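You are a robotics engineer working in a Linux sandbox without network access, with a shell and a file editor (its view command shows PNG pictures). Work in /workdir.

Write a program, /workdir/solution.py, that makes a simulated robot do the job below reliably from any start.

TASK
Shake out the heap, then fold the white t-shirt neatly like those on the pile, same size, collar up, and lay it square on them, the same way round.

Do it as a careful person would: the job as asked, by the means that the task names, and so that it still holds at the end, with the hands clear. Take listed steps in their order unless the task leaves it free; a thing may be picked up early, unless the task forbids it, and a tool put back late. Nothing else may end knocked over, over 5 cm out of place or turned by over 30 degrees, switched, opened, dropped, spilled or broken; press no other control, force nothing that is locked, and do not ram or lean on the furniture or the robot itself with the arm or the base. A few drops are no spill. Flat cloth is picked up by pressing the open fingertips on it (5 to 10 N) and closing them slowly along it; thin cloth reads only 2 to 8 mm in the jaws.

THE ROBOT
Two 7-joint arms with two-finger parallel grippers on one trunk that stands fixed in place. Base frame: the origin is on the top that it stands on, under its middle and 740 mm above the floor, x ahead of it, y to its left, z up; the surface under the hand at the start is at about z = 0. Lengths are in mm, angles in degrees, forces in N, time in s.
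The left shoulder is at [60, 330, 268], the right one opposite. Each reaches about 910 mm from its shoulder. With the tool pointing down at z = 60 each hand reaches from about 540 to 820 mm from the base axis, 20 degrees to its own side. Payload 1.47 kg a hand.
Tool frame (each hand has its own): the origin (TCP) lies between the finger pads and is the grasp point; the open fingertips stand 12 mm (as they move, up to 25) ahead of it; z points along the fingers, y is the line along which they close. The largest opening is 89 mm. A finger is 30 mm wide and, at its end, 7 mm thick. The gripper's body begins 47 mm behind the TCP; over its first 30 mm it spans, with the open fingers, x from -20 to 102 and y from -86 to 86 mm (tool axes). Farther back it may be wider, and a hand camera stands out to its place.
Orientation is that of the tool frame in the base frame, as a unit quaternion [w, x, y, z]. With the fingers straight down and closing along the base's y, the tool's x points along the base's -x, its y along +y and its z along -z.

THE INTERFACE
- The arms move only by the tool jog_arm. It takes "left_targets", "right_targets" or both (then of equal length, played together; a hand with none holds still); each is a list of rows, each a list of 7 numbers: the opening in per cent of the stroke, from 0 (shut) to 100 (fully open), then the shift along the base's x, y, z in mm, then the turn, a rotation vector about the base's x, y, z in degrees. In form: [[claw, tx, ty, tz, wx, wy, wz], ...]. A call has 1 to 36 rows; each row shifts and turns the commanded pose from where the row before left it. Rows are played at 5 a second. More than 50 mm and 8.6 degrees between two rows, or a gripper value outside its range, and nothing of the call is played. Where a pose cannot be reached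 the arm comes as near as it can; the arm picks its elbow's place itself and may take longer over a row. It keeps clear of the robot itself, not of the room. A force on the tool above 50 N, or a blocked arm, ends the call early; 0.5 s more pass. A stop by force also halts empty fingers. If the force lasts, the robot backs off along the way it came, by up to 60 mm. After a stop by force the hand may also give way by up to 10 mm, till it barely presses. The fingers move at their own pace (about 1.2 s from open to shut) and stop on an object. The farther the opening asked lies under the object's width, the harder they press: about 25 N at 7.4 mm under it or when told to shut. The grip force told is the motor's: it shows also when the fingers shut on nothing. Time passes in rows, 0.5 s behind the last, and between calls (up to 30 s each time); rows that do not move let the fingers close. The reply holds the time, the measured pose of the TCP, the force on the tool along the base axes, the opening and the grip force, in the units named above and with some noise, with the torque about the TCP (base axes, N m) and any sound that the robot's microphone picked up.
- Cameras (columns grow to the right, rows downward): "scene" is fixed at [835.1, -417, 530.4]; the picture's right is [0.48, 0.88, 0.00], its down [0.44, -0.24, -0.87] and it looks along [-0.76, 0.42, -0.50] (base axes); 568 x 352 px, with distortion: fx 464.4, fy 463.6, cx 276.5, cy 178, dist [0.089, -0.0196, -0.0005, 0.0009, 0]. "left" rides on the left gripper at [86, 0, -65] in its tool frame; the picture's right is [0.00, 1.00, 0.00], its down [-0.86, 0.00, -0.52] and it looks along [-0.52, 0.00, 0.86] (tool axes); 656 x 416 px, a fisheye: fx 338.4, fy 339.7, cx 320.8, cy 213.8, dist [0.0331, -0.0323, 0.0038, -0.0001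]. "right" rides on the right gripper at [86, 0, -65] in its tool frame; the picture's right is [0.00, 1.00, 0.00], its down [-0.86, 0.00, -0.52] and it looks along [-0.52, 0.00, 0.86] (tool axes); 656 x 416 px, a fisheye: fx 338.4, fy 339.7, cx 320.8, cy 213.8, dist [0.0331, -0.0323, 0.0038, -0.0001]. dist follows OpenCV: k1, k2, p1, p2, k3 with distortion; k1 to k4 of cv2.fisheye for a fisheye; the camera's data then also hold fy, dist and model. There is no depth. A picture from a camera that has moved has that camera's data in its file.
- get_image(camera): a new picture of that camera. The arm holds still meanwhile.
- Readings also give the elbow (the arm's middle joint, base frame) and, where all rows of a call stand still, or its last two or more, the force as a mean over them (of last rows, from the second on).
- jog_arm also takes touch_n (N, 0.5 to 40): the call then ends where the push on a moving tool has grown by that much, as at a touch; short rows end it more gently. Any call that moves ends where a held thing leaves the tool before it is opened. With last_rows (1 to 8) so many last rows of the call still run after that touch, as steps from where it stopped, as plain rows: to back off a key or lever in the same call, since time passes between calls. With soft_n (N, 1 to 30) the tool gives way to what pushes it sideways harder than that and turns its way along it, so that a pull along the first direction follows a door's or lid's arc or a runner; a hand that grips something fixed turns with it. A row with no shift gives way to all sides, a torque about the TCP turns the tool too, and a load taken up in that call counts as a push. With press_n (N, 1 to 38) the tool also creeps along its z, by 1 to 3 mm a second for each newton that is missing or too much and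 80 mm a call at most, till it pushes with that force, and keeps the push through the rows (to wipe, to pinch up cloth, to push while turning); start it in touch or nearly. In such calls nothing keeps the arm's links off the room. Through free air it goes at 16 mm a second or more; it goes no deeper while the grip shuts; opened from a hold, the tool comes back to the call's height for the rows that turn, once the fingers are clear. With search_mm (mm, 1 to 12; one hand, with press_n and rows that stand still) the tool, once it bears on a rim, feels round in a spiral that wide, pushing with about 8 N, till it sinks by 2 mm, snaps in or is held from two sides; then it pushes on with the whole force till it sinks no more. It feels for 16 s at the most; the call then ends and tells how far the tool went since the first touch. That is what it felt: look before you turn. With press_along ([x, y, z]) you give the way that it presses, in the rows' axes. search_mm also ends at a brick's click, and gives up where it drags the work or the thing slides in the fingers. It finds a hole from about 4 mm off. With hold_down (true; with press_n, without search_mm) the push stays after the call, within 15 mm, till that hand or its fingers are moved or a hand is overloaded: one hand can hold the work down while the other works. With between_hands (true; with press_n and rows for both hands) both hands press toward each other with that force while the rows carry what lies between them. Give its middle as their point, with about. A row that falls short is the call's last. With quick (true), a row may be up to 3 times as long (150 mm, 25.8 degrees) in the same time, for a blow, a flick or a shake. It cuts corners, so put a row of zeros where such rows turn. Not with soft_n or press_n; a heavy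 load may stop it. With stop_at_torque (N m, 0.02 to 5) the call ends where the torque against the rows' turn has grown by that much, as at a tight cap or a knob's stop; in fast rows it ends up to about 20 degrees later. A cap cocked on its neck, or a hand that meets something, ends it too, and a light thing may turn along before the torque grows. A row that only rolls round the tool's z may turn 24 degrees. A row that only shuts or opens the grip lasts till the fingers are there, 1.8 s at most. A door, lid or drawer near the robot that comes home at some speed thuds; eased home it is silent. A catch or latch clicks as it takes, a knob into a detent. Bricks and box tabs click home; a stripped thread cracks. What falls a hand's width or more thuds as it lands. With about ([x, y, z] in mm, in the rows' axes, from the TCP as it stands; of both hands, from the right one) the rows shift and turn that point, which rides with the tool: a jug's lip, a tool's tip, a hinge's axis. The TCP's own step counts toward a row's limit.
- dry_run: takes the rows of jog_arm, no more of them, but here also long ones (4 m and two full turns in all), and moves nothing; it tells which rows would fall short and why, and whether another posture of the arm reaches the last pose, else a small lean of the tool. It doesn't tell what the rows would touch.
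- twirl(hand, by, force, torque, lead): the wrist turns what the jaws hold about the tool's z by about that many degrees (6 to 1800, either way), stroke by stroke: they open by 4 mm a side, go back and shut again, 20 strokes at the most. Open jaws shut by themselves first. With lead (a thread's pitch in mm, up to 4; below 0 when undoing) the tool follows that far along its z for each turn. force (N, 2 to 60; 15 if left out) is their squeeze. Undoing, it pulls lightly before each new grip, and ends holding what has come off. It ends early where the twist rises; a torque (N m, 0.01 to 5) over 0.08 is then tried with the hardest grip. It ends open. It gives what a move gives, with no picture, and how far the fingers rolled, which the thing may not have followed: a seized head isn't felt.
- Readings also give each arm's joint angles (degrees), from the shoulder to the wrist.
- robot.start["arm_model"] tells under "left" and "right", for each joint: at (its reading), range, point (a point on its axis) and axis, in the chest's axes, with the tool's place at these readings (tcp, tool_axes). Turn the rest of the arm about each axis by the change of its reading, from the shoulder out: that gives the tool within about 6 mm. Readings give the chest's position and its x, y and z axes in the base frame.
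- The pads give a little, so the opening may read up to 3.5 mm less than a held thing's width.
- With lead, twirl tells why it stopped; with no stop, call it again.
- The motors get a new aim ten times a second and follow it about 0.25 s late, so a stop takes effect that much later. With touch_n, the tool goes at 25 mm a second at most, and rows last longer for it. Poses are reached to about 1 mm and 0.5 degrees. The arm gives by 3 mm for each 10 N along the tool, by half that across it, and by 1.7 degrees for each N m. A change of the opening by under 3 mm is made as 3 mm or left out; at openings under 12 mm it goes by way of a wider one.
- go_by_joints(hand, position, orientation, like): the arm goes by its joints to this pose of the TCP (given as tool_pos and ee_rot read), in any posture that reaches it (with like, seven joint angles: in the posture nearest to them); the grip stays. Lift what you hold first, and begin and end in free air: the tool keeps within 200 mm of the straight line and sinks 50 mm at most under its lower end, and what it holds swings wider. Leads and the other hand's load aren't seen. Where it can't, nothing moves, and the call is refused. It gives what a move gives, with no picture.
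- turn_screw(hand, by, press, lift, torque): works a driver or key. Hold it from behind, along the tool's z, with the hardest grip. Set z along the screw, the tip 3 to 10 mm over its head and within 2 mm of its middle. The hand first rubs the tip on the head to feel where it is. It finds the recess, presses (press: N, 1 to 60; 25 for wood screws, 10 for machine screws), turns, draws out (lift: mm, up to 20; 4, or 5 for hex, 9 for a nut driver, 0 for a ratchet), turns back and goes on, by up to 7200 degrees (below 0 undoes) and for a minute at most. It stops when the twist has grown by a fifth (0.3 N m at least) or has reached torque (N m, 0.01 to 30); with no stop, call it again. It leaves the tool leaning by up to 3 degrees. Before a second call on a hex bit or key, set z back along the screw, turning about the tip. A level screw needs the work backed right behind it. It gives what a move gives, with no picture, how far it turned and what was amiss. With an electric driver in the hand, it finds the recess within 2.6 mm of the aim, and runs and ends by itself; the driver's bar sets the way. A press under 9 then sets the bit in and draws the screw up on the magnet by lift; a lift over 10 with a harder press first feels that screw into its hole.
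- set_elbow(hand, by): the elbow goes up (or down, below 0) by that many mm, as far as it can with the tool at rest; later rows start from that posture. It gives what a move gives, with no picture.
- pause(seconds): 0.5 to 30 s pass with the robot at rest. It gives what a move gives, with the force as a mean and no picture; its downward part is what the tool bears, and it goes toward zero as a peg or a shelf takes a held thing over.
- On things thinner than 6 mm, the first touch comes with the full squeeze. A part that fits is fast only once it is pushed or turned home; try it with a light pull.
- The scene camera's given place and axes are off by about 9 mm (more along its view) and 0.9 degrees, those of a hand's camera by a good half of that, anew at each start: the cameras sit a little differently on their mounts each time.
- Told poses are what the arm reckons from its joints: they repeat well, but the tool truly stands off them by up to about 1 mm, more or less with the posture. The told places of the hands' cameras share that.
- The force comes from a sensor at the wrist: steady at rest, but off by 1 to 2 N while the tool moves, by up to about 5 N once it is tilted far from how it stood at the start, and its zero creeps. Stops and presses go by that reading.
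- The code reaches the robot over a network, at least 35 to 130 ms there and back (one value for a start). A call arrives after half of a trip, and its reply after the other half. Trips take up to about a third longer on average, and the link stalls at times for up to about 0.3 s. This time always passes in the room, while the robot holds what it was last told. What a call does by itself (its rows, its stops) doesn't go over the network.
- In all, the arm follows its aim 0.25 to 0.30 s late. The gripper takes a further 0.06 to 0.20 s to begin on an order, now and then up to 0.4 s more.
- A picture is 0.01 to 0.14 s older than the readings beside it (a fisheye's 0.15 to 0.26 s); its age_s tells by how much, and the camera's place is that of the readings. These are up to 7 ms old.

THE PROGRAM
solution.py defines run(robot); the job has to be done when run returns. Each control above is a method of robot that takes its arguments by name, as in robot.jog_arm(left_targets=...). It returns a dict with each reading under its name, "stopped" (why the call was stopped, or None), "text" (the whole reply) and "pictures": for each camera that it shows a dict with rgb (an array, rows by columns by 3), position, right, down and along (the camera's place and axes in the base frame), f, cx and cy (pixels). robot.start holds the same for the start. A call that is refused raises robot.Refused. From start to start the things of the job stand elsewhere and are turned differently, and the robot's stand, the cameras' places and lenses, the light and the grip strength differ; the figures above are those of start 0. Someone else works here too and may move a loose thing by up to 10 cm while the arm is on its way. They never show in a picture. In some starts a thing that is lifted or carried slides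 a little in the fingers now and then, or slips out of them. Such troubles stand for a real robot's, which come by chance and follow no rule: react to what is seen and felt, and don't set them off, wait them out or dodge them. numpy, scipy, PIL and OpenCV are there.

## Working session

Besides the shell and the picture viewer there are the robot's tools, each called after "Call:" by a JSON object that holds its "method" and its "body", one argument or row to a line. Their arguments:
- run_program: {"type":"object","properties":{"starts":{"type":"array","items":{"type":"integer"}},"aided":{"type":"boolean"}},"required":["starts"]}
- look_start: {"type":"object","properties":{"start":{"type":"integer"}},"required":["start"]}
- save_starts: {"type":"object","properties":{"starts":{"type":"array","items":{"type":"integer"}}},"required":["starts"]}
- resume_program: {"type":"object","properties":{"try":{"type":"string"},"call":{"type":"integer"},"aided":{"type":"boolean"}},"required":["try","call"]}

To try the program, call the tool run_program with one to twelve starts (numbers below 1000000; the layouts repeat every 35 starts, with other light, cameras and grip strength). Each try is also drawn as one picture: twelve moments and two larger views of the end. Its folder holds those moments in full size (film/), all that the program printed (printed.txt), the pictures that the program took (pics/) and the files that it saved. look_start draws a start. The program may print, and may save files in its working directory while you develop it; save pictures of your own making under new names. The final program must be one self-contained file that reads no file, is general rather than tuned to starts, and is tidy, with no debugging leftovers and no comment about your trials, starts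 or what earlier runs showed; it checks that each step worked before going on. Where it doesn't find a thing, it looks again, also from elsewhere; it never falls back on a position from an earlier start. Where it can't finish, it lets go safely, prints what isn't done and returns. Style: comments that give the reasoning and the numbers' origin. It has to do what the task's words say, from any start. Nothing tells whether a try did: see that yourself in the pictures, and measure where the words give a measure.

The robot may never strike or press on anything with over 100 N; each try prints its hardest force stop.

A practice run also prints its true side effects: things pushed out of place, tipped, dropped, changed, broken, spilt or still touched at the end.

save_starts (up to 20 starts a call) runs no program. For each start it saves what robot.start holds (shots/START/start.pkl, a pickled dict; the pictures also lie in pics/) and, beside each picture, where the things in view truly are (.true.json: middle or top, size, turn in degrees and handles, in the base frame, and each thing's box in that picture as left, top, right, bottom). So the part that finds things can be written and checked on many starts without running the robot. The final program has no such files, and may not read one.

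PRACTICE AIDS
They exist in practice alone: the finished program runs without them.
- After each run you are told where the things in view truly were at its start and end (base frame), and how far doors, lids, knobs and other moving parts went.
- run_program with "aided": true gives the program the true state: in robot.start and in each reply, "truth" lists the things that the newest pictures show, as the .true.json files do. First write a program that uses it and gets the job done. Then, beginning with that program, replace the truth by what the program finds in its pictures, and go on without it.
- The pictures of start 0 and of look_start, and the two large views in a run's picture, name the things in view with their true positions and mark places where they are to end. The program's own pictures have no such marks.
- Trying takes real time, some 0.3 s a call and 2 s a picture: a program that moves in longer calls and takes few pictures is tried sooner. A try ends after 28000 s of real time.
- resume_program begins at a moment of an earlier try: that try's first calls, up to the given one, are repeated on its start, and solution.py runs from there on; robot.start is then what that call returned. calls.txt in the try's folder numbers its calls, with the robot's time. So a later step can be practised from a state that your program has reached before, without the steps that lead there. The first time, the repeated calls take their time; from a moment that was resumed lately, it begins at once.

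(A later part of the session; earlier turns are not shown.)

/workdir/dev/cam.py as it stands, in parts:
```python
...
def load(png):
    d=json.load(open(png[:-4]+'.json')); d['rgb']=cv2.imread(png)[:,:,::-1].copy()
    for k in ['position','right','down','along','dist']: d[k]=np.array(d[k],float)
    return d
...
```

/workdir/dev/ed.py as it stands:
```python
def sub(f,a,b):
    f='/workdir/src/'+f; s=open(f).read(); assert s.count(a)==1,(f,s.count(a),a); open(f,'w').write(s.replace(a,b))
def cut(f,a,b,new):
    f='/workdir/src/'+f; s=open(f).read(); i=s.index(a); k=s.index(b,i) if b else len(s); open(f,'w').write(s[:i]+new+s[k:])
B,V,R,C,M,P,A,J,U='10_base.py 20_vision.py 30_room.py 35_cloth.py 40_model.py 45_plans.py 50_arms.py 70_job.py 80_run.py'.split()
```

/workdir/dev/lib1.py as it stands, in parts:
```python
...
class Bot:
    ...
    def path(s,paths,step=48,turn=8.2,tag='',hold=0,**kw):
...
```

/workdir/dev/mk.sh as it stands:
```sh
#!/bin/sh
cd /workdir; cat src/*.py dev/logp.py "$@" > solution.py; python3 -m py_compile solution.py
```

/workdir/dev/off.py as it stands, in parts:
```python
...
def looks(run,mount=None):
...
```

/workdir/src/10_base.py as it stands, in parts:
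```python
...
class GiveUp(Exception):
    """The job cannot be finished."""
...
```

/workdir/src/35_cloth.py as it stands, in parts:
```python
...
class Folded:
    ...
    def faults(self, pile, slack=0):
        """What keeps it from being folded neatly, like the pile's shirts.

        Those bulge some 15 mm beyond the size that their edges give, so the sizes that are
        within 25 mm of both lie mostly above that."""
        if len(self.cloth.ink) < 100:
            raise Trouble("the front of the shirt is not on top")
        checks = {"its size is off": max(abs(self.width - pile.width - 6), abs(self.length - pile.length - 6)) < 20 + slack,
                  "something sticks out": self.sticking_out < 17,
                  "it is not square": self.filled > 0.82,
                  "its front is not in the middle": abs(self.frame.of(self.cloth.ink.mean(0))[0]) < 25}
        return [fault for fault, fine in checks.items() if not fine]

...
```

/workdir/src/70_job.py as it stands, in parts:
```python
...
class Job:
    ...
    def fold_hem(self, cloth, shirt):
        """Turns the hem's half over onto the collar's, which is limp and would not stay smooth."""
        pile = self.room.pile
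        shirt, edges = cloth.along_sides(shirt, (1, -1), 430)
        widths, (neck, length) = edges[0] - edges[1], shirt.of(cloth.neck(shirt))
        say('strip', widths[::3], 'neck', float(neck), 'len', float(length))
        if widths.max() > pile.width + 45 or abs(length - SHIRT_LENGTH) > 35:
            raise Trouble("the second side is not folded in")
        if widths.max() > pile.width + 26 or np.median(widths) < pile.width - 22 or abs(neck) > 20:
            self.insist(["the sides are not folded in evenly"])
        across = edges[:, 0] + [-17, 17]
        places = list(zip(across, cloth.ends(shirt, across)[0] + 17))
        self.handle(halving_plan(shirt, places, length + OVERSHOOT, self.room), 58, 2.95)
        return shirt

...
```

```bash
cd /workdir; export OMP_NUM_THREADS=1 OPENBLAS_NUM_THREADS=1; cat dev/logp.py; cat dev/t5.py | head -80; (time timeout 500 python3 dev/t5.py 22:0 > out/t5a.txt 2>&1 &) ; time timeout 500 python3 dev/t5.py 6:0 > out/t5b.txt 2>&1; tail -30 out/t5a.txt out/t5b.txt
```

```text
# ---- development only: log of calls with truth
import time as _time, pickle as _pickle
_T0 = _time.time(); _LOG = open('log.txt', 'w'); TRUTH = {}; _N = [0]; _SAVED = []
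def _i(v): return str([round(float(x)) for x in np.ravel(v)]).replace(' ', '')
def say(*a): print(*[_i(x) if isinstance(x, np.ndarray) else (round(x, 2) if isinstance(x, float) else x) for x in a], file=_LOG, flush=True)
def _truth(r):
    for t in r.get('truth', []): TRUTH[t['name'].split()[-2] if 'shirt' in t['name'] else t['name']] = t
_call = Arms.call
def _logged(self, control, **k):
    import inspect
    if not _N[0]: _truth(self.robot.start)
    who = [f.function for f in inspect.stack()[1:7] if f.function not in ('jog', 'move', 'call', 'set_claws', 'picture', 'run', '<module>')][:2]
    try: r = _call(self, control, **k)
    except Exception as e:
        say('REFUSED', control, who, str(e)[:300]); raise
    _N[0] += 1; _truth(r); R = self.reading
    if control == 'get_image':
        W = TRUTH.get('white')
        say(f"{_N[0]} t={R['time']:.0f} pic {k['camera']}", *(['own', _i(W['own_corners'][0]), _i(W['own_corners'][1]), _i(W['own_corners'][2]), _i(W['own_corners'][3]), 'neck', _i(W['neck']), 'top', W['top_z']] if W and 'own_corners' in W else []))
        _SAVED.append(dict(n=_N[0], cam=k['camera'], truth=dict(TRUTH), poses=self.poses()))
        _pickle.dump(_SAVED, open('looks.pkl', 'wb'))
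    else:
        say(f"{_N[0]} [{_time.time()-_T0:.0f}] t={R['time']:.0f} {'<'.join(who)}", *[f"{h[0].upper()}{_i(self.pose(h))} w{R[h+'_width']} F{_i(R[h+'_contact_force'])} e{norm(elbow_up(h,self.pose(h)[None])[0][0]-R[h+'_elbow']):.0f}" for h in HANDS], r['stopped'] or '', *[l[:80] for l in r['text'].split('\n') if 'out of reach' in l])
    return r
Arms.call = _logged

_shot = Job.shot
def _shot2(self, hand):
    s = _shot(self, hand); _SAVED[-1]['mount'] = self.mount[hand].copy(); _pickle.dump(_SAVED, open('looks.pkl', 'wb')); return s
Job.shot = _shot2

_survey = Job.survey
def _survey2(self):
    _survey(self); R = self.room; P = R.pile; G = TRUTH.get('grey')
    _pickle.dump(dict(eye=self.eye, mount=self.mount[self.eye].tolist(), table=np.packbits(R.table).tobytes(), basket=np.packbits(R.off_basket < 0).tobytes(), walls=[(o.tolist(), float(d)) for o, d in R.walls],
        pile=(P.frame.origin.tolist(), P.frame.angle, float(P.width), float(P.length), P.ink.tolist(), float(P.light))), open('room.pkl', 'wb'))
    say('surveyed', P.frame.origin, P.frame.angle, float(P.width), float(P.length), *(['err', P.frame.origin - G['centre'][:2], float(wrap(P.frame.angle - G['yaw'] - 90))] if G else []), 'walls', [(round(float(angle_of(o))), round(d)) for o, d in R.walls])
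Job.survey = _survey2
# whole job offline with an idealised shirt: tests the planners
import sys,time,traceback; sys.path.insert(0,'dev')
from fake import *
from rooms import room_key as room_of
verbose='-v' in sys.argv
if not verbose: S.say=lambda *a:0
class FC(S.Cloth):
    def __init__(s,poly,room,ink):
        s.room=room; s.mask=S.painted(poly); s.points,s.edge=S.GRID[s.mask],S.outline(s.mask); s.middle=s.points.mean(0); s.depth=S.depth_in(s.mask); s.ink=np.zeros((300*ink,2)); s.whole=True
        s.view=types.SimpleNamespace(height=6,shot=types.SimpleNamespace(place=np.array([380,0,720.])))
def sym(h): h=np.array(h,float); return np.vstack([h,h[::-1]*[-1,1]])
def trial(s,seed):
    rng=np.random.default_rng(seed); r=Fake((glob.glob(f'runs/015_start{s}')+glob.glob(f'runs/03[67]_start{s}'))[0]); j=S.Job(r); j.room=j.arms.room=r.room=ROOM; pass
    j.eye=min(S.HANDS,key=lambda h:S.norm(ROOM.pile.frame.origin-S.SHOULDER[h][:2])); st={}; log=[]; ROOM.shunned=[]
    c=np.array(r.L[0]['truth']['white']['centre'][:2]); a=np.arange(0,360,40)+rng.uniform(0,40); st['poly']=c+S.way(a)*rng.uniform(70,115,len(a))[:,None]; st['k']=0; st['face']=rng.random()<.5
    j.note_pile=lambda *a:0; j.square_up=lambda:(j.look_at_pile(),[])[1]; j.shot=lambda h:0
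    def look(height=6): j.view([300,0]); return FC(st['poly'],ROOM,st['face'] and st['k']>=3 or st.get('f',0)>2)
    j.look=look; lay=j.lay; to=j.handle
    def lay2(plan,F,opening=50):
        lay(plan,F); hang=plan.stops[2]['left' if 'left' in plan.start else 'right'][2]-60; G=S.Frame(F.origin+rng.normal(0,6,2),F.angle+180+rng.normal(0,2)); m=rng.choice([-1,1])
        if len(plan.start)==1: P=np.array([[0,-10],[60,120],[70,400],[0,520],[-80,350],[-60,100]]); st['k']=1; log.append('D')
        elif hang==370 and st['k']==1: P=np.array([[270,-5],[m*90+30,300],[m*90-30,300],[-270,-5]]); st['k']=2; log.append('X')
        elif hang==370: P=sym([[240,0],[230,40],[176,70],[170,340]]); st['k']=3; log.append('S'); st['body']=F.angle
        else:
            pair=[S.Spot(plan.start[h][:2],0) for h in S.HANDS]; side=np.sign(F.of(plan.stops[-1]['left'][:2])[0]); st['face']^=bool(side!=S.same_face_side(pair,st['body'])); st['body']=G.angle
            SH=S.SHIRT.copy(); SH[[2,3,8,9],0]*=np.repeat(rng.uniform(.85,1.13,2),2); st['SH']=SH; P=SH if hang>400 else sym([[176,0],[176,260],[150,330]]); log.append(f"{'H' if hang>400 else 'h'}{F.angle:.0f}"); st['G']=G; st['f']=0
        st['poly']=G.at(*P.T); return F
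    PK=sym([[103,-120],[103,112],[55,122],[40,120]]); N=lambda F,d=8,a=3:S.Frame(F.origin+rng.normal(0,d,2),F.angle+rng.normal(0,a))
    def to2(plan,opening,*a):
        to(plan,opening,*a); st['f']+=1; k=st['f']; log.append(('fffRCCCCCC'[k-1])+'%d'%plan.worth+'s'*bool(plan.swing)); P=st['SH'].copy(); P[:,0]=np.clip(P[:,0],-100 if k>1 else -300,100)
        st['poly']=st['G'].at(*P.T); st['ink']=None
        if k>2:
            end,prev=(np.mean([p[:2] for p in plan.stops[i].values()],0) for i in (-1,-3)); d=S.angle_of(end-prev)
            F=N(S.Frame(st['G'].at(0,365),st['G'].angle) if k==3 else S.Frame(end-95*S.way(d),d+180) if k==4 else S.Frame(end-60*S.way(d),d))
            st['poly']=F.at(*PK.T); st['ink']=F.at(0,-55) if k>3 else None
    def look2(height=6):
        c=look(height); c.ink=np.zeros((0,2)) if st.get('f',0) else c.ink
        if st.get('ink') is not None: c.ink=np.tile(st['ink'],(300,1))
        return c
    j.look=look2; j.arms.force=lambda h:np.array([0,0,7.])
    j.lay=lay2; j.handle=to2; t=time.time()
    try: j.attempt(); log.append('OK')
    except (S.Trouble,S.GiveUp) as e: log.append(repr(e)+'@'+'<'.join([f.name for f in traceback.extract_tb(e.__traceback__)][::-1][:5]))
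    print(s,seed,' '.join(log),f'| sim {r.t:.0f} cpu {time.time()-t:.0f} seats {r.seats} trips {r.trips} worst {r.worst:.0f}',flush=True)
PL={}
for a in sys.argv[1:]:
    if a=='-v': continue
    s,*seeds=map(int,a.split(':')); ROOM=room_of(s)
    for seed in seeds or (0,1): trial(s,seed)
real	0m51.137s
user	0m49.331s
sys	0m1.351s

real	1m47.405s
user	1m45.999s
sys	0m0.672s
tail: option used in invalid context -- 3
```

```bash
cd /workdir; cat out/t5a.txt out/t5b.txt; cat out/t21a.txt | cut -c1-200 | head -40
```

```text
22 0 D X S H270 f-5 f13 f6 R7 C8 OK | sim 232 cpu 50 seats 6 trips 39 worst 2
6 0 D X S H20 H240 f0 f-10 f-42 R-7 C-9s OK | sim 276 cpu 107 seats 8 trips 52 worst -3
064:65 [334. 434.] -45 [(-45, 522), (180, 320)] land [(4, 38), (0, 15), (9, 15)] places [(-16, [240, -164], 240, [-1]), (-21, [240, -148], 230, [-1]), (-26, [224, -180], 230, [-1]), (-32, [560, 140], 
064:63 [340. 420.] -51 [(-45, 525), (180, 320)] land [(0, 15), (4, 38), (9, 15)] places [(-13, [576, 156], 20, [1]), (-24, [240, -148], 230, [-1]), (-26, [224, -180], 230, [-1]), (-27, [256, -164], 24
064:41 [329. 404.] -49 [(-45, 523), (180, 320)] land [(4, 38), (10, 65), (0, 15)] places [(-13, [576, 156], 20, [1]), (-19, [240, -180], 240, [-1]), (-29, [224, -164], 230, [-1]), (-38, [272, -164], 2
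064:57 [ 343. -318.] 183 [(180, 222), (180, 234)] land [(0, 15), (4, 38), (9, 15)] places [(-10, [384, -132], 280, [-1]), (-11, [368, -116], 270, [-1]), (-18, [400, -100], 280, [-1]), (-23, [352, -148
```

```bash
cd /workdir; cat dev/fin.py; ls runs | grep 064; ls runs/064_start63; tail -5 runs/064_start63/printed.txt; python3 - <<'E'
import pickle
L=pickle.load(open('runs/064_start63/looks.pkl','rb'))
print(L[-1]['truth'])
E
```

```text
# result on the pile: top view with the true pile outline and measures.  fin.py 032 033 017:2
import sys; sys.path.insert(0,'/workdir/dev')
from off import *
def local(shot,F,z,half=190,k=1.0):
    g=np.arange(-half,half,1/k); P=F.at(-g[None],-g[:,None]); at=shot.pixels(np.concatenate([P,np.full(P.shape[:2]+(1,),z)],-1)).astype(np.float32)
    im=cv2.remap(shot.picture['rgb'],at,None,cv2.INTER_CUBIC)[:,:,::-1].astype(float); return np.clip(im*225/np.percentile(im,98),0,255).astype(np.uint8).copy(),lambda p:np.round((half-np.stack(F.of(p),-1))*k).astype(np.int32)
def marks(im,to,l):
    W=l['truth'].get('white')
    for c,col in zip(W['own_corners']+[W['neck']],[(0,0,255)]*2+[(255,0,0)]*2+[(0,200,0)]): cv2.circle(im,to(np.array(c[:2])).tolist(),2,col,-1)
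def result(run,name,l=None):
    l=l or [l for l in looks(run) if l['cam']!='scene' and 'grey' in l['truth']][-1]; G=l['truth']['grey']; F=S.Frame(G['centre'][:2],G['yaw']+90); W=l['truth']['white']
    im,to=local(l['shot'],F,56,160); g=cv2.GaussianBlur(im.astype(np.float32).mean(2),(0,0),1); m=S.ndi.binary_fill_holes(g>0.8*np.median(g[100:220,100:220])); lab,n=S.ndi.label(S.ndi.binary_opening(m,iterations=2)); m=lab==lab[160,160]
    txt=''
    if m.sum()>20000:
        r,c=np.nonzero(m); e=[]
        for M in (m,m[:,::-1],m.T,m.T[:,::-1]):
            rows=M[M.any(1)]; x=160-rows.argmax(1); k=len(x); e.append((np.median(x[k//6:-k//6]),x.max()))
        (_,_),(a,b),t=cv2.minAreaRect(np.column_stack([c,r]).astype(np.float32)); e=np.array(e)
        txt=f'size {e[0,0]+e[1,0]:.0f}x{e[2,0]+e[3,0]:.0f} edges(L,R,collar,fold) {(e[:,0]-[107.5,107.5,122,122]).round().astype(int).tolist()} max {(e[:,1]-[107.5,107.5,122,122]).round().astype(int).tolist()} turn {S.wrap(t,90):.0f} fill {m.sum()/a/b:.2f}'
    cv2.polylines(im,[to(F.at(np.array([-1,1,1,-1])*107.5,np.array([-1,-1,1,1])*122))],True,(0,0,255),1); marks(im,to,l); cv2.putText(im,name,(2,14),0,.5,(0,255,255),1)
    print(name,txt,'neck',np.round(F.of(np.array(W['neck'][:2]))).astype(int).tolist(),'top',W['top_z']); return im
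if __name__=='__main__':
    ims=[]
    for a in sys.argv[1:]:
        k,*s=a.split(':')
        for run in ([f'runs/{k}_start{x}' for x in s[0].split(',')] if s else sorted(glob.glob(f'runs/{k}_*'))):
            try: ims.append(result(run,run[5:].replace('_start',':')))
            except Exception as e: print(run,repr(e))
    sheet(ims,min(len(ims),5 if len(ims)<11 else 6),'out/a.png')
064_start39
064_start41
064_start42
064_start49
064_start51
064_start54
064_start57
064_start58
064_start63
064_start65
064_start66
064_start71
calls.txt
film
film.png
log.txt
looks.pkl
pics
printed.txt
room.pkl
solution.py
Starting over: the fingers get no hold of the shirt
Starting over: an arm would touch something
The shirt lies folded on the pile.
{'white': {'name': 'white t-shirt', 'centre': [294.0, 435.0, 54.0], 'corners': [[147.0, 451.0, 61.0], [306.0, 291.0, 48.0], [463.0, 402.0, 39.0], [310.0, 576.0, 66.0]], 'top_z': 79.0, 'own_corners': [[424.0, 368.0, 40.0], [306.0, 291.0, 48.0], [255.0, 359.0, 54.0], [333.0, 478.0, 50.0]], 'lies_open': 0.29, 'neck': [373.0, 356.0, 60.0]}, 'grey': {'name': 'folded grey t-shirt', 'centre': [303.0, 426.0, 31.0], 'size': [215.0, 244.0, 21.0], 'yaw': -142.0, 'tilt': 0, 'foot_top_z': [21.0, 41.0]}, 'black': {'name': 'folded black t-shirt', 'centre': [296.0, 419.0, 10.0], 'size': [215.0, 244.0, 21.0], 'yaw': -143.0, 'tilt': 0, 'foot_top_z': [-2.0, 22.0]}, 'washing basket': {'name': 'washing basket', 'centre': [729.0, 357.0, 45.0], 'size': [300.0, 210.0, 90.0], 'yaw': 135.0, 'tilt': 0, 'foot_top_z': [0.0, 90.0]}, 'light switch rocker': {'name': 'light switch rocker', 'centre': [888.0, 130.0, 403.0], 'handles': [[888.0, 130.0, 383.0]], 'moves': 'turns', 'axis': [-0.71, -0.71, 0.0], 'pivot': [889.0, 129.0, 403.0], 'now': 7.0, 'shut_open': [-7.0, 7.0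]}, 'room door lever': {'name': 'room door lever', 'centre': [1151.0, 350.0, 281.0], 'handles': [[1117.0, 427.0, 282.0]], 'moves': 'turns', 'axis': [-0.71, 0.71, 0.0], 'pivot': [1109.0, 336.0, 280.0], 'now': -0.0, 'shut_open': [0.0, 40.0]}}
```

```bash
cd /workdir; python3 - <<'E'
import sys; sys.path.insert(0,'dev')
from ed import *
sub(J,"if widths.max() > pile.width + 26 or np.median(widths) < pile.width - 22 or abs(neck) > 20:","if widths.max() > pile.width + 26 or abs(np.median(widths) - pile.width + 1) > 17 or abs(neck) > 20:")
sub(C,"""        checks = {"its size is off": max(abs(self.width - pile.width - 6), abs(self.length - pile.length - 6)) < 20 + slack,""",
"""        checks = {"its width is off": abs(self.width - pile.width - 5) < 19 + slack,
                  "its length is off": abs(self.length - pile.length - 9) < 18 + slack,""")
E
cat > dev/var.py <<'E'

PATIENCE=230
_look=Job.look
def _look2(self,*a):
    if self.arms.reading['time']>(600 if a else 450): raise GiveUp('dev cut')
    return _look(self,*a)
Job.look=_look2
E
dev/mk.sh dev/var.py; cp -r src old/src_065
```

```text
(no output)
```

Call:
{"method": "run_program", "body": {
  "starts": [37,38,40,44,52,62,68,76,92,98,45,50],
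  "aided": true
}}

```text
start 37: the program ran to its end; ended at 611 s after 273 calls; force stops 0; side effects: none; picture: runs/065_start37/film.png
truly, at the start (base frame, mm): white t-shirt middle [386.0, -70.0, 36.0], its own corners (two of the hem, then the upper outer ends) [[399.0, -139.0, 2.0], [369.0, -94.0, 2.0], [384.0, 38.0, 1.0], [463.0, -97.0, 11.0]], the middle of its top edge [393.0, -32.0, 40.0], 16% lying open; folded grey t-shirt middle [388.0, -466.0, 31.0], turned 97.0 degrees; folded black t-shirt middle [386.0, -462.0, 10.0], turned 94.0 degrees
truly, at the end (base frame, mm): white t-shirt middle [398.0, -466.0, 54.0], its own corners (two of the hem, then the upper outer ends) [[264.0, -551.0, 40.0], [276.0, -407.0, 55.0], [410.0, -479.0, 58.0], [383.0, -450.0, 57.0]], the middle of its top edge [289.0, -483.0, 61.0], 29% lying open; folded grey t-shirt middle [388.0, -466.0, 31.0], turned 97.0 degrees
Not done well: something sticks out

start 38: the program ran to its end; ended at 458 s after 199 calls; force stops 0; side effects: none; picture: runs/065_start38/film.png
truly, at the start (base frame, mm): white t-shirt middle [415.0, -100.0, 37.0], its own corners (two of the hem, then the upper outer ends) [[401.0, -31.0, 2.0], [431.0, -76.0, 2.0], [416.0, -208.0, 1.0], [337.0, -73.0, 11.0]], the middle of its top edge [407.0, -139.0, 40.0], 16% lying open; folded grey t-shirt middle [452.0, -454.0, 31.0], turned 79.0 degrees; folded black t-shirt middle [455.0, -441.0, 10.0], turned 76.0 degrees
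truly, at the end (base frame, mm): white t-shirt middle [455.0, -458.0, 55.0], its own corners (two of the hem, then the upper outer ends) [[342.0, -486.0, 49.0], [354.0, -380.0, 51.0], [439.0, -461.0, 48.0], [485.0, -478.0, 46.0]], the middle of its top edge [352.0, -427.0, 45.0], 28% lying open; folded grey t-shirt middle [452.0, -454.0, 31.0], turned 79.0 degrees
Not done well: its width is off, its length is off, something sticks out

start 40: the program ran to its end; ended at 466 s after 220 calls; force stops 0; side effects: none; picture: runs/065_start40/film.png
truly, at the start (base frame, mm): white t-shirt middle [314.0, -150.0, 37.0], its own corners (two of the hem, then the upper outer ends) [[301.0, -81.0, 2.0], [331.0, -126.0, 2.0], [316.0, -258.0, 1.0], [237.0, -123.0, 11.0]], the middle of its top edge [307.0, -189.0, 40.0], 16% lying open; folded grey t-shirt middle [360.0, -525.0, 31.0], turned 87.0 degrees; folded black t-shirt middle [363.0, -514.0, 10.0], turned 85.0 degrees
truly, at the end (base frame, mm): white t-shirt middle [365.0, 16.0, 14.0], its own corners (two of the hem, then the upper outer ends) [[390.0, -226.0, 3.0], [323.0, -161.0, 2.0], [378.0, 143.0, 1.0], [462.0, 24.0, 3.0]], the middle of its top edge [413.0, 239.0, 7.0], 39% lying open
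Not done: the shirt is not folded on the pile (dev cut).

start 44: the program ran to its end; ended at 455 s after 202 calls; force stops 0; side effects: none; picture: runs/065_start44/film.png
truly, at the start (base frame, mm): white t-shirt middle [415.0, -50.0, 37.0], its own corners (two of the hem, then the upper outer ends) [[401.0, 19.0, 2.0], [431.0, -26.0, 2.0], [416.0, -158.0, 1.0], [337.0, -23.0, 11.0]], the middle of its top edge [407.0, -89.0, 40.0], 16% lying open; folded grey t-shirt middle [447.0, -481.0, 31.0], turned 80.0 degrees; folded black t-shirt middle [451.0, -467.0, 10.0], turned 77.0 degrees
truly, at the end (base frame, mm): white t-shirt middle [458.0, -488.0, 55.0], its own corners (two of the hem, then the upper outer ends) [[332.0, -538.0, 51.0], [332.0, -400.0, 45.0], [499.0, -486.0, 46.0], [446.0, -541.0, 47.0]], the middle of its top edge [355.0, -447.0, 61.0], 29% lying open; folded grey t-shirt middle [447.0, -481.0, 31.0], turned 80.0 degrees
Not done well: its width is off, its length is off, something sticks out

start 52: the program ran to its end; ended at 463 s after 218 calls; force stops 0; side effects: none; picture: runs/065_start52/film.png
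truly, at the start (base frame, mm): white t-shirt middle [415.0, -50.0, 37.0], its own corners (two of the hem, then the upper outer ends) [[401.0, 19.0, 2.0], [431.0, -26.0, 2.0], [416.0, -158.0, 1.0], [337.0, -23.0, 11.0]], the middle of its top edge [407.0, -89.0, 40.0], 16% lying open; folded grey t-shirt middle [474.0, -506.0, 31.0], turned 92.0 degrees; folded black t-shirt middle [475.0, -499.0, 10.0], turned 90.0 degrees
truly, at the end (base frame, mm): white t-shirt middle [449.0, 63.0, 18.0], its own corners (two of the hem, then the upper outer ends) [[424.0, 268.0, 18.0], [460.0, 153.0, 18.0], [394.0, -38.0, 1.0], [554.0, -31.0, 21.0]], the middle of its top edge [473.0, -90.0, 2.0], 36% lying open
Not done: the shirt is not folded on the pile (dev cut).

start 62: the program ran to its end; ended at 473 s after 169 calls; force stops 0; side effects: none; picture: runs/065_start62/film.png
truly, at the start (base frame, mm): white t-shirt middle [131.0, 151.0, 36.0], its own corners (two of the hem, then the upper outer ends) [[92.0, 93.0, 2.0], [103.0, 146.0, 2.0], [206.0, 229.0, 1.0], [167.0, 78.0, 11.0]], the middle of its top edge [164.0, 173.0, 40.0], 16% lying open; folded grey t-shirt middle [329.0, 457.0, 31.0], turned -137.0 degrees; folded black t-shirt middle [320.0, 452.0, 10.0], turned -140.0 degrees
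truly, at the end (base frame, mm): white t-shirt middle [393.0, -34.0, 14.0], its own corners (two of the hem, then the upper outer ends) [[308.0, -275.0, 3.0], [397.0, -73.0, 2.0], [569.0, 203.0, 1.0], [279.0, -148.0, 1.0]], the middle of its top edge [425.0, 38.0, 2.0], 42% lying open; washing basket middle [704.0, 352.0, 45.0], turned 133.0 degrees; folded grey t-shirt middle [329.0, 457.0, 31.0], turned -137.0 degrees; folded black t-shirt middle [320.0, 452.0, 10.0], turned -140.0 degrees; light switch rocker middle [888.0, 130.0, 403.0], turned to 7.0 degrees (shut -7.0, open 7.0)
truly, parts that move: light switch rocker turns from -7 (shut) to 7 (open) degrees: 7 at the start, 7 to 7 on the way, 7 at the end
Starting over: a move ended early (out of reach)
Starting over: a move ended early (out of reach)
Not done: the shirt is not folded on the pile (dev cut).

start 68: the program ran to its end; ended at 382 s after 169 calls; force stops 0; side effects: none; picture: runs/065_start68/film.png
truly, at the start (base frame, mm): white t-shirt middle [418.0, -172.0, 37.0], its own corners (two of the hem, then the upper outer ends) [[498.0, -176.0, 1.0], [418.0, -195.0, 1.0], [400.0, -71.0, 1.0], [476.0, -243.0, 3.0]], the middle of its top edge [334.0, -112.0, 2.0], 16% lying open; folded grey t-shirt middle [477.0, -551.0, 31.0], turned 103.0 degrees; folded black t-shirt middle [475.0, -550.0, 10.0], turned 100.0 degrees; washing basket middle [140.0, -675.0, 45.0], turned -5.0 degrees
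truly, at the end (base frame, mm): white t-shirt middle [492.0, -556.0, 55.0], its own corners (two of the hem, then the upper outer ends) [[385.0, -659.0, 61.0], [347.0, -509.0, 58.0], [448.0, -504.0, 62.0], [522.0, -612.0, 52.0]], the middle of its top edge [390.0, -595.0, 57.0], 28% lying open; folded grey t-shirt middle [477.0, -551.0, 31.0], turned 103.0 degrees
Not done well: something sticks out

start 76: the program ran to its end; ended at 471 s after 180 calls; force stops 0; side effects: none; picture: runs/065_start76/film.png
truly, at the start (base frame, mm): white t-shirt middle [131.0, 151.0, 36.0], its own corners (two of the hem, then the upper outer ends) [[92.0, 93.0, 2.0], [103.0, 146.0, 2.0], [206.0, 229.0, 1.0], [167.0, 78.0, 11.0]], the middle of its top edge [164.0, 173.0, 40.0], 16% lying open; folded grey t-shirt middle [330.0, 410.0, 31.0], turned -139.0 degrees; folded black t-shirt middle [319.0, 404.0, 10.0], turned -142.0 degrees; washing basket middle [721.0, 365.0, 45.0], turned 135.0 degrees
truly, at the end (base frame, mm): white t-shirt middle [524.0, 23.0, 6.0], its own corners (two of the hem, then the upper outer ends) [[503.0, 295.0, 2.0], [245.0, 94.0, 9.0], [394.0, -210.0, 20.0], [727.0, 76.0, 21.0]], the middle of its top edge [556.0, 22.0, 6.0], 69% lying open; light switch rocker middle [888.0, 130.0, 403.0], turned to 7.0 degrees (shut -7.0, open 7.0); washing basket middle [721.0, 365.0, 45.0], turned 135.0 degrees
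truly, parts that move: light switch rocker turns from -7 (shut) to 7 (open) degrees: 7 at the start, 7 to 7 on the way, 7 at the end
Starting over: the arms cannot do the next step where the shirt lies
Not done: the shirt is not folded on the pile (dev cut).

start 92: the program ran to its end; ended at 516 s after 217 calls; force stops 0; side effects: none; picture: runs/065_start92/film.png
truly, at the start (base frame, mm): white t-shirt middle [318.0, -22.0, 37.0], its own corners (two of the hem, then the upper outer ends) [[398.0, -26.0, 1.0], [318.0, -45.0, 1.0], [300.0, 79.0, 1.0], [376.0, -93.0, 3.0]], the middle of its top edge [234.0, 38.0, 2.0], 16% lying open; folded grey t-shirt middle [341.0, -323.0, 31.0], turned 93.0 degrees; folded black t-shirt middle [341.0, -317.0, 10.0], turned 91.0 degrees
truly, at the end (base frame, mm): white t-shirt middle [339.0, -330.0, 54.0], its own corners (two of the hem, then the upper outer ends) [[216.0, -385.0, 44.0], [214.0, -263.0, 47.0], [331.0, -356.0, 59.0], [314.0, -386.0, 56.0]], the middle of its top edge [225.0, -330.0, 49.0], 26% lying open; folded grey t-shirt middle [341.0, -323.0, 31.0], turned 93.0 degrees
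The shirt lies folded on the pile.

start 98: the program ran to its end; ended at 524 s after 227 calls; force stops 0; side effects: none; picture: runs/065_start98/film.png
truly, at the start (base frame, mm): white t-shirt middle [131.0, 151.0, 36.0], its own corners (two of the hem, then the upper outer ends) [[92.0, 93.0, 2.0], [103.0, 146.0, 2.0], [206.0, 229.0, 1.0], [167.0, 78.0, 11.0]], the middle of its top edge [164.0, 173.0, 40.0], 16% lying open; folded grey t-shirt middle [343.0, 423.0, 31.0], turned -142.0 degrees; folded black t-shirt middle [331.0, 415.0, 10.0], turned -145.0 degrees
truly, at the end (base frame, mm): white t-shirt middle [310.0, 434.0, 55.0], its own corners (two of the hem, then the upper outer ends) [[460.0, 380.0, 47.0], [363.0, 301.0, 58.0], [281.0, 366.0, 51.0], [354.0, 449.0, 46.0]], the middle of its top edge [324.0, 360.0, 69.0], 27% lying open; folded grey t-shirt middle [346.0, 423.0, 31.0], turned -141.0 degrees
truly, parts that move: light switch rocker turns from -7 (shut) to 7 (open) degrees: 7 at the start, 7 to 7 on the way, 7 at the end
The shirt lies folded on the pile.

start 45: the program ran to its end; ended at 450 s after 201 calls; force stops 0; side effects: none; picture: runs/065_start45/film.png
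truly, at the start (base frame, mm): white t-shirt middle [386.0, -20.0, 36.0], its own corners (two of the hem, then the upper outer ends) [[399.0, -89.0, 2.0], [369.0, -44.0, 2.0], [384.0, 88.0, 1.0], [463.0, -47.0, 11.0]], the middle of its top edge [393.0, 18.0, 40.0], 16% lying open; folded grey t-shirt middle [403.0, -413.0, 31.0], turned 116.0 degrees; folded black t-shirt middle [400.0, -406.0, 10.0], turned 113.0 degrees
truly, at the end (base frame, mm): white t-shirt middle [405.0, -408.0, 56.0], its own corners (two of the hem, then the upper outer ends) [[320.0, -501.0, 52.0], [271.0, -425.0, 50.0], [385.0, -359.0, 64.0], [383.0, -364.0, 57.0]], the middle of its top edge [294.0, -436.0, 54.0], 26% lying open; folded grey t-shirt middle [403.0, -413.0, 31.0], turned 116.0 degrees
truly, parts that move: light switch rocker turns from -7 (shut) to 7 (open) degrees: 7 at the start, 7 to 7 on the way, 7 at the end
Starting over: a move ended early (out of reach)
The shirt lies folded on the pile.

start 50: the program ran to its end; ended at 474 s after 214 calls; force stops 0; side effects: none; picture: runs/065_start50/film.png
truly, at the start (base frame, mm): white t-shirt middle [365.0, -50.0, 37.0], its own corners (two of the hem, then the upper outer ends) [[351.0, 19.0, 2.0], [381.0, -26.0, 2.0], [366.0, -158.0, 1.0], [287.0, -23.0, 11.0]], the middle of its top edge [357.0, -89.0, 40.0], 16% lying open; folded grey t-shirt middle [395.0, -379.0, 31.0], turned 99.0 degrees; folded black t-shirt middle [393.0, -378.0, 10.0], turned 97.0 degrees
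truly, at the end (base frame, mm): white t-shirt middle [192.0, 101.0, 12.0], its own corners (two of the hem, then the upper outer ends) [[85.0, -114.0, 12.0], [305.0, -129.0, 7.0], [199.0, 34.0, 25.0], [321.0, 192.0, 4.0]], the middle of its top edge [193.0, 315.0, 28.0], 42% lying open
Not done: the shirt is not folded on the pile (dev cut).
```

```bash
cd /workdir; export OMP_NUM_THREADS=1 OPENBLAS_NUM_THREADS=1; python3 dev/fin.py 065:37,38,44,68,92,98,45; cat dev/brief.py
```

```text
065:37 size 223x223 edges(L,R,collar,fold) [8, 0, -18, -3] max [10, 8, 7, 1] turn 5 fill 0.91 neck [5, 100] top 77.0
065:38 size 231x204 edges(L,R,collar,fold) [12, 4, -27, -13] max [14, 4, -9, -6] turn 2 fill 0.90 neck [-7, 103] top 81.0
065:44 size 238x206 edges(L,R,collar,fold) [14, 8, -26, -12] max [18, 14, -2, -1] turn -6 fill 0.89 neck [-18, 97] top 82.0
065:68 size 214x233 edges(L,R,collar,fold) [10, -10, -9, -2] max [16, -2, 1, 5] turn -2 fill 0.88 neck [23, 95] top 80.0
065:92 size 204x221 edges(L,R,collar,fold) [-4, -8, -6, -17] max [4, -6, 4, -14] turn 1 fill 0.90 neck [1, 116] top 76.0
065:98 size 209x226 edges(L,R,collar,fold) [-14, 8, -32, 14] max [-12, 12, -15, 21] turn -2 fill 0.91 neck [-57, 35] top 103.0
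065:45 size 204x218 edges(L,R,collar,fold) [-6, -4, -15, -11] max [-2, 0, 0, -5] turn -3 fill 0.90 neck [-27, 108] top 83.0
# condensed log: brief.py 056 2,9 [from_call]
import sys,re
k=sys.argv[1]
for s in sys.argv[2].split(','):
    print('=====',s); n=0;t=0; lo=int(sys.argv[3]) if len(sys.argv)>3 else 0; hi=int(sys.argv[4]) if len(sys.argv)>4 else 9999; out=[]
    for l in open(f'runs/{k}_start{s}/log.txt'):
        l=l.rstrip(); m=re.match(r'(\d+) (\[\d+\] )?t=(\d+) (\S+)',l)
        if m:
            n,t=int(m[1]),int(m[3])
            if 'STOP' in l or 'stopped' in l: print('   !!',l[:300])
            continue
        if lo<=n<=hi and not l.startswith(('  pinch','  tips','lay to','  span','  turns','  under 0','  File','    ','Traceback')): print(f'{n}/{t}s',re.sub(r"\[('\w+',? ?)+\]",lambda m:''.join(w[1] for w in m[0][1:-1].split(', ')),l)[:170])
```

View /workdir/out/a.png

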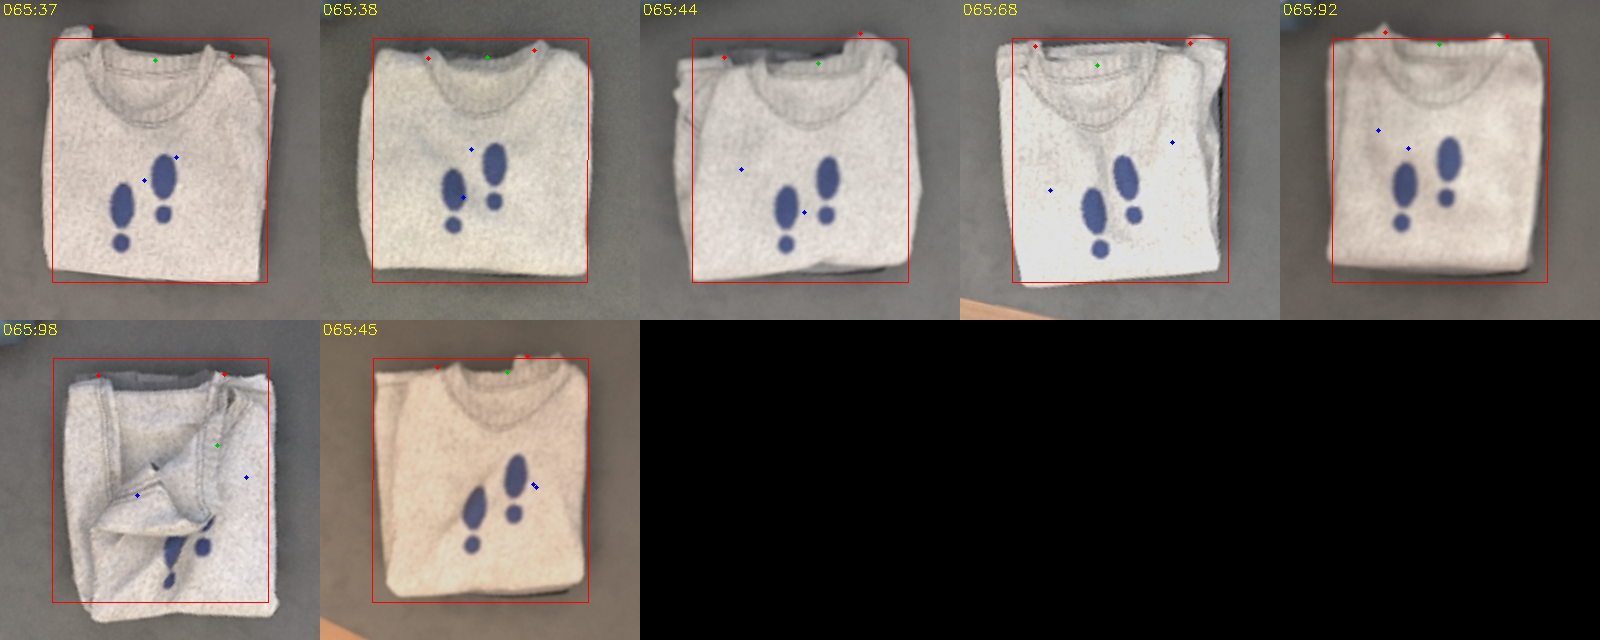

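```bash
cd /workdir; for k in 064 065; do for d in runs/${k}_*; do echo $d $(grep -E '^[0-9]+ \[' $d/log.txt | tail -1 | cut -c1-30) $(stat -c %y $d/log.txt $d/calls.txt| cut -c12-19); done; done
```

```text
runs/064_start39 299 [4266] t=663 rise<set_down 12:15:10 00:00:00
runs/064_start41 330 [4661] t=833 hold_eye<view 12:22:09 00:00:00
runs/064_start42 262 [3282] t=582 hold_eye<view 11:59:19 00:00:00
runs/064_start49 193 [2836] t=444 hold_eye<view 11:51:51 00:00:00
runs/064_start51 156 [2311] t=370 hold_eye<view 11:43:00 00:00:00
runs/064_start54 204 [2888] t=456 hold_eye<view 11:52:34 00:00:00
runs/064_start57 308 [4287] t=691 rise<set_down 12:15:34 00:00:00
runs/064_start58 197 [2841] t=438 hold_eye<view 11:51:15 00:00:00
runs/064_start63 477 [6097] t=1158 hold_eye<vie 12:45:36 00:00:00
runs/064_start65 271 [3917] t=736 set_down<_run 12:09:22 00:00:00
runs/064_start66 439 [5616] t=968 hold_eye<view 12:37:28 00:00:00
runs/064_start71 222 [3212] t=501 hold_eye<view 11:58:09 00:00:00
runs/065_start37 272 [5483] t=611 hold_eye<view 14:35:44 00:00:00
runs/065_start38 198 [4708] t=458 hold_eye<view 14:24:18 00:00:00
runs/065_start40 220 [4740] t=466 rise<set_down 14:23:21 00:00:00
runs/065_start44 201 [4331] t=454 hold_eye<view 14:18:02 00:00:00
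runs/065_start45 200 [4602] t=449 hold_eye<view 14:21:05 00:00:00
runs/065_start50 214 [4817] t=474 rise<set_down 14:26:04 00:00:00
runs/065_start52 218 [4777] t=463 rise<set_down 14:25:22 00:00:00
runs/065_start62 169 [4082] t=473 rise<set_down 14:13:43 00:00:00
runs/065_start68 168 [4168] t=382 hold_eye<view 14:13:49 00:00:00
runs/065_start76 180 [4211] t=470 rise<set_down 14:14:31 00:00:00
runs/065_start92 216 [4764] t=516 hold_eye<view 14:25:07 00:00:00
runs/065_start98 226 [4909] t=524 hold_eye<view 14:26:11 00:00:00
```

```bash
cd /workdir; python3 dev/brief.py 065 40,52,50,62,76 | cut -c1-150
```

```text
===== 40
13/21s calib 4 4 [4.3, -0.1, -12.7, 0.6, 0.5, 0.5, -5.7] 1.41
17/25s surveyed [364,-525] 177.03 203.0 223.0 err [4,0] 0.03 walls [(-180, 225), (180, 236)]
18/25s state 0.43 []
28/46s state 0.4 []
41/74s state 0.64 d
54/101s state 0.63 dd
73/136s state 0.59 dds
93/176s state 0.94 ddss
93/176s    flat? 16.86 25.18 -131.01
93/176s hem [228,68] 355.93 face_up None ink 7 direct True 24
114/247s state 0.88 ddssh
114/247s    flat? 5.44 38.13 2.38
114/247s hem [285,-208] 79.74 face_up None ink 0 direct True 24
133/285s state 0.89 ddsshh
133/285s    flat? 7.59 39.39 0.19
133/285s hem [261,-206] 78.57 face_up None ink 0 direct True 24
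152/324s state 0.9 ddsshhh
152/324s    flat? 6.37 38.84 -1.04
152/324s hem [254,-213] 79.02 face_up None ink 0 direct True 24
171/363s state 0.89 ddsshhhh
171/363s    flat? 13.91 39.05 -9.8
171/363s hem [278,-212] 78.25 face_up None ink 0 direct True 24
189/400s state 0.93 ddsshhhhh
189/400s    flat? 12.34 23.44 -7.12
189/400s hem [329,-198] 90.43 face_up None ink 0 direct True 24
208/440s state 0.9 ddsshhhhhh
208/440s    flat? 9.89 33.79 -4.08
218/464s STOP Traceback (most recent call last):
218/464s <run_path>.GiveUp: dev cut
218/464s 
===== 52
13/24s calib 4 4 [0.5, -3.4, 14.7, 0.5, -0.8, 0.4, -1.3] 1.64
17/30s surveyed [476,-512] 181.42 203.0 226.0 err [2,-6] -0.58 walls [(-179, 123), (180, 136)]
18/30s state 0.41 []
28/50s state 0.4 []
42/83s state 0.51 d
56/119s state 0.59 dd
76/160s state 0.61 dds
94/199s state 0.7 ddss
111/238s state 0.57 ddsss
125/267s state 0.56 ddsssd
139/295s state 0.66 ddsssdd
153/325s state 0.6 ddsssddd
170/360s state 0.58 ddsssddds
186/395s state 0.64 ddsssdddss
206/436s state 0.56 ddsssdddsss
216/461s STOP Traceback (most recent call last):
216/461s <run_path>.GiveUp: dev cut
216/461s 
===== 50
13/22s calib 5 4 [-3.0, -2.7, 1.0, 0.5, 0.4, 0.6, -2.3] 1.74
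17/28s surveyed [396,-380] 188.64 201.0 224.0 err [1,-1] -0.36 walls [(180, 170), (180, 182)]
18/28s state 0.43 []
29/48s state 0.39 []
47/86s state 0.55 d
68/130s state 0.58 ds
88/171s state 0.66 dss
107/209s state 0.5 dsss
121/242s state 0.55 dsssd
141/284s state 0.69 dsssds
162/326s state 0.98 dsssdss
162/326s    flat? 13.83 36.63 -111.17
162/326s hem [495,2] 166.7 face_up None ink 0 direct True 23
180/395s state 0.99 dsssdssh
180/395s    flat? 10.83 11.81 10.39
180/395s hem [278,-198] 68.48 face_up True ink 364 direct False 23
200/441s state 0.69 dsssdsshs
212/472s STOP Traceback (most recent call last):
212/472s <run_path>.GiveUp: dev cut
212/472s 
===== 62
13/21s calib 4 4 [2.9, -1.2, 1.2, 0.3, -0.4, 0.4, -0.6] 0.81
17/26s surveyed [330,456] -47.87 200.0 226.0 err [1,-1] -0.87 walls [(-45, 522), (180, 320)]
20/29s state 0.39 []
34/64s state 0.57 d
51/120s state 0.63 ds
65/173s TROUBLE solution.py", line 1703, in lay
65/173s <run_path>.Trouble: a move ended early (out of reach)
65/173s 
72/186s state 0.8 []
77/196s TROUBLE f.lay(*found)
77/196s <run_path>.Trouble: a move ended early (out of reach)
77/196s 
84/205s state 0.8 []
98/245s state 0.51 d
115/304s state 0.66 ds
133/362s state 0.77 dss
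156/439s state 0.57 dsss
167/470s STOP Traceback (most recent call last):
167/470s <run_path>.GiveUp: dev cut
167/470s 
===== 76
13/21s calib 4 4 [1.4, 2.5, 0.5, -0.1, -0.5, -0.2, -4.3] 1.09
19/28s surveyed [328,406] -48.11 200.0 223.0 err [-2,-4] 0.89 walls [(-44, 526), (180, 320)]
22/32s state 0.39 []
36/65s state 0.69 d
56/134s state 0.95 ds
56/134s    flat? 8.22 13.94 -23.85
56/134s hem [138,61] 340.17 face_up None ink 0 direct True 11
79/208s state 0.99 dsh
79/208s    flat? 8.57 16.77 5.24
79/208s hem [593,163] 202.11 face_up True ink 373 direct True 11
97/247s state 1.0 dshh
97/247s    flat? 6.8 8.7 13.76
97/247s   ease -45.98 best -12.56
98/247s flap 1 [190,385,171,23] 99.0
113/281s one flap: stray 9.0 neck -5.22 other side [167,172]
113/281s flap -1 [204,381,162,15] 100.3
127/309s strip [195,194,195,196,197,197,193,190,189] neck -15.9 len 484.45
127/309s TROUBLE ght)
127/309s <run_path>.Trouble: the arms cannot do the next step where the shirt lies
127/309s 
130/313s state 0.73 []
148/348s state 0.71 d
165/406s state 0.62 ds
178/468s STOP Traceback (most recent call last):
178/468s <run_path>.GiveUp: dev cut
178/468s 
```

```bash
cd /workdir; export OMP_NUM_THREADS=1 OPENBLAS_NUM_THREADS=1; cat dev/row.py dev/big.py; python3 dev/row.py 065 40,52,50
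```

```text
import sys; sys.path.insert(0,'/workdir/dev')
from off import *
def tile(l,box,z=6,marks=True):
    im=colour(l['shot'],z,False); g=np.median(crop(im,(200,550,-300,300))); im=np.clip(im*(0+min(1.6,215/np.percentile(crop(im,box),98))),0,255).astype(np.uint8)
    W=l['truth'].get('white')
    if W and marks:
        for c,col in zip(W['own_corners']+[W['neck']],[(0,0,255)]*2+[(255,0,0)]*2+[(0,200,0)]): dot(im,np.array(c),col,3)
    return crop(im,box)
def rows(runs,first=7,last=99,box=(20,700,-340,400),scale=0.5,cols=None,out='out/a.png',n0=0):
    R=[[l for l in looks(r) if 'shot' in l and l['poses'][l['cam']][2]>550 and l['n']>n0][first:last] for r in runs]
    n=cols or max(map(len,R)); ims=[];lab=[]
    for r,L in zip(runs,R):
        for l in L: ims.append(cv2.resize(tile(l,box),None,fx=scale,fy=scale,interpolation=cv2.INTER_AREA)); lab.append(f"{r.split('start')[-1]}:{l['n']}")
        while len(ims)%n: ims.append(np.zeros_like(ims[0])); lab.append('')
    for i,t in zip(ims,lab): cv2.putText(i,t,(2,12),0,0.45,(0,255,255),1)
    sheet(ims,n,out)
if __name__=='__main__':
    k=sys.argv[1]; ss=sys.argv[2].split(','); kw=eval('dict('+(sys.argv[3] if len(sys.argv)>3 else '')+')')
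    rows([f'runs/{k}_start{s}' for s in ss],**{'first':4,**kw})
# large top views: big.py 064 57:93,110 39:115
import sys; sys.path.insert(0,'/workdir/dev')
from off import *; from fin import local,marks
ims=[]
for a in sys.argv[2:]:
    s,ns=a.split(':'); L={l['n']:l for l in looks(f'/workdir/runs/{sys.argv[1]}_start{s}')}
    for n in ns.split(','):
        l=L[int(n)]; W=l['truth']['white']; h=np.mean(W['own_corners'][:2],0)[:2]; nk=np.array(W['neck'][:2],float); F=S.Frame((h+nk)/2,S.angle_of(nk-h))
        im,to=local(l['shot'],F,6,290,.85); marks(im,to,l); cv2.putText(im,f"{s}@{n} {W['top_z']:.0f}",(2,14),0,.5,(0,255,255),1); ims.append(im)
sheet(ims,min(len(ims),3 if len(ims)<7 else 4),'/workdir/out/a.png')
```

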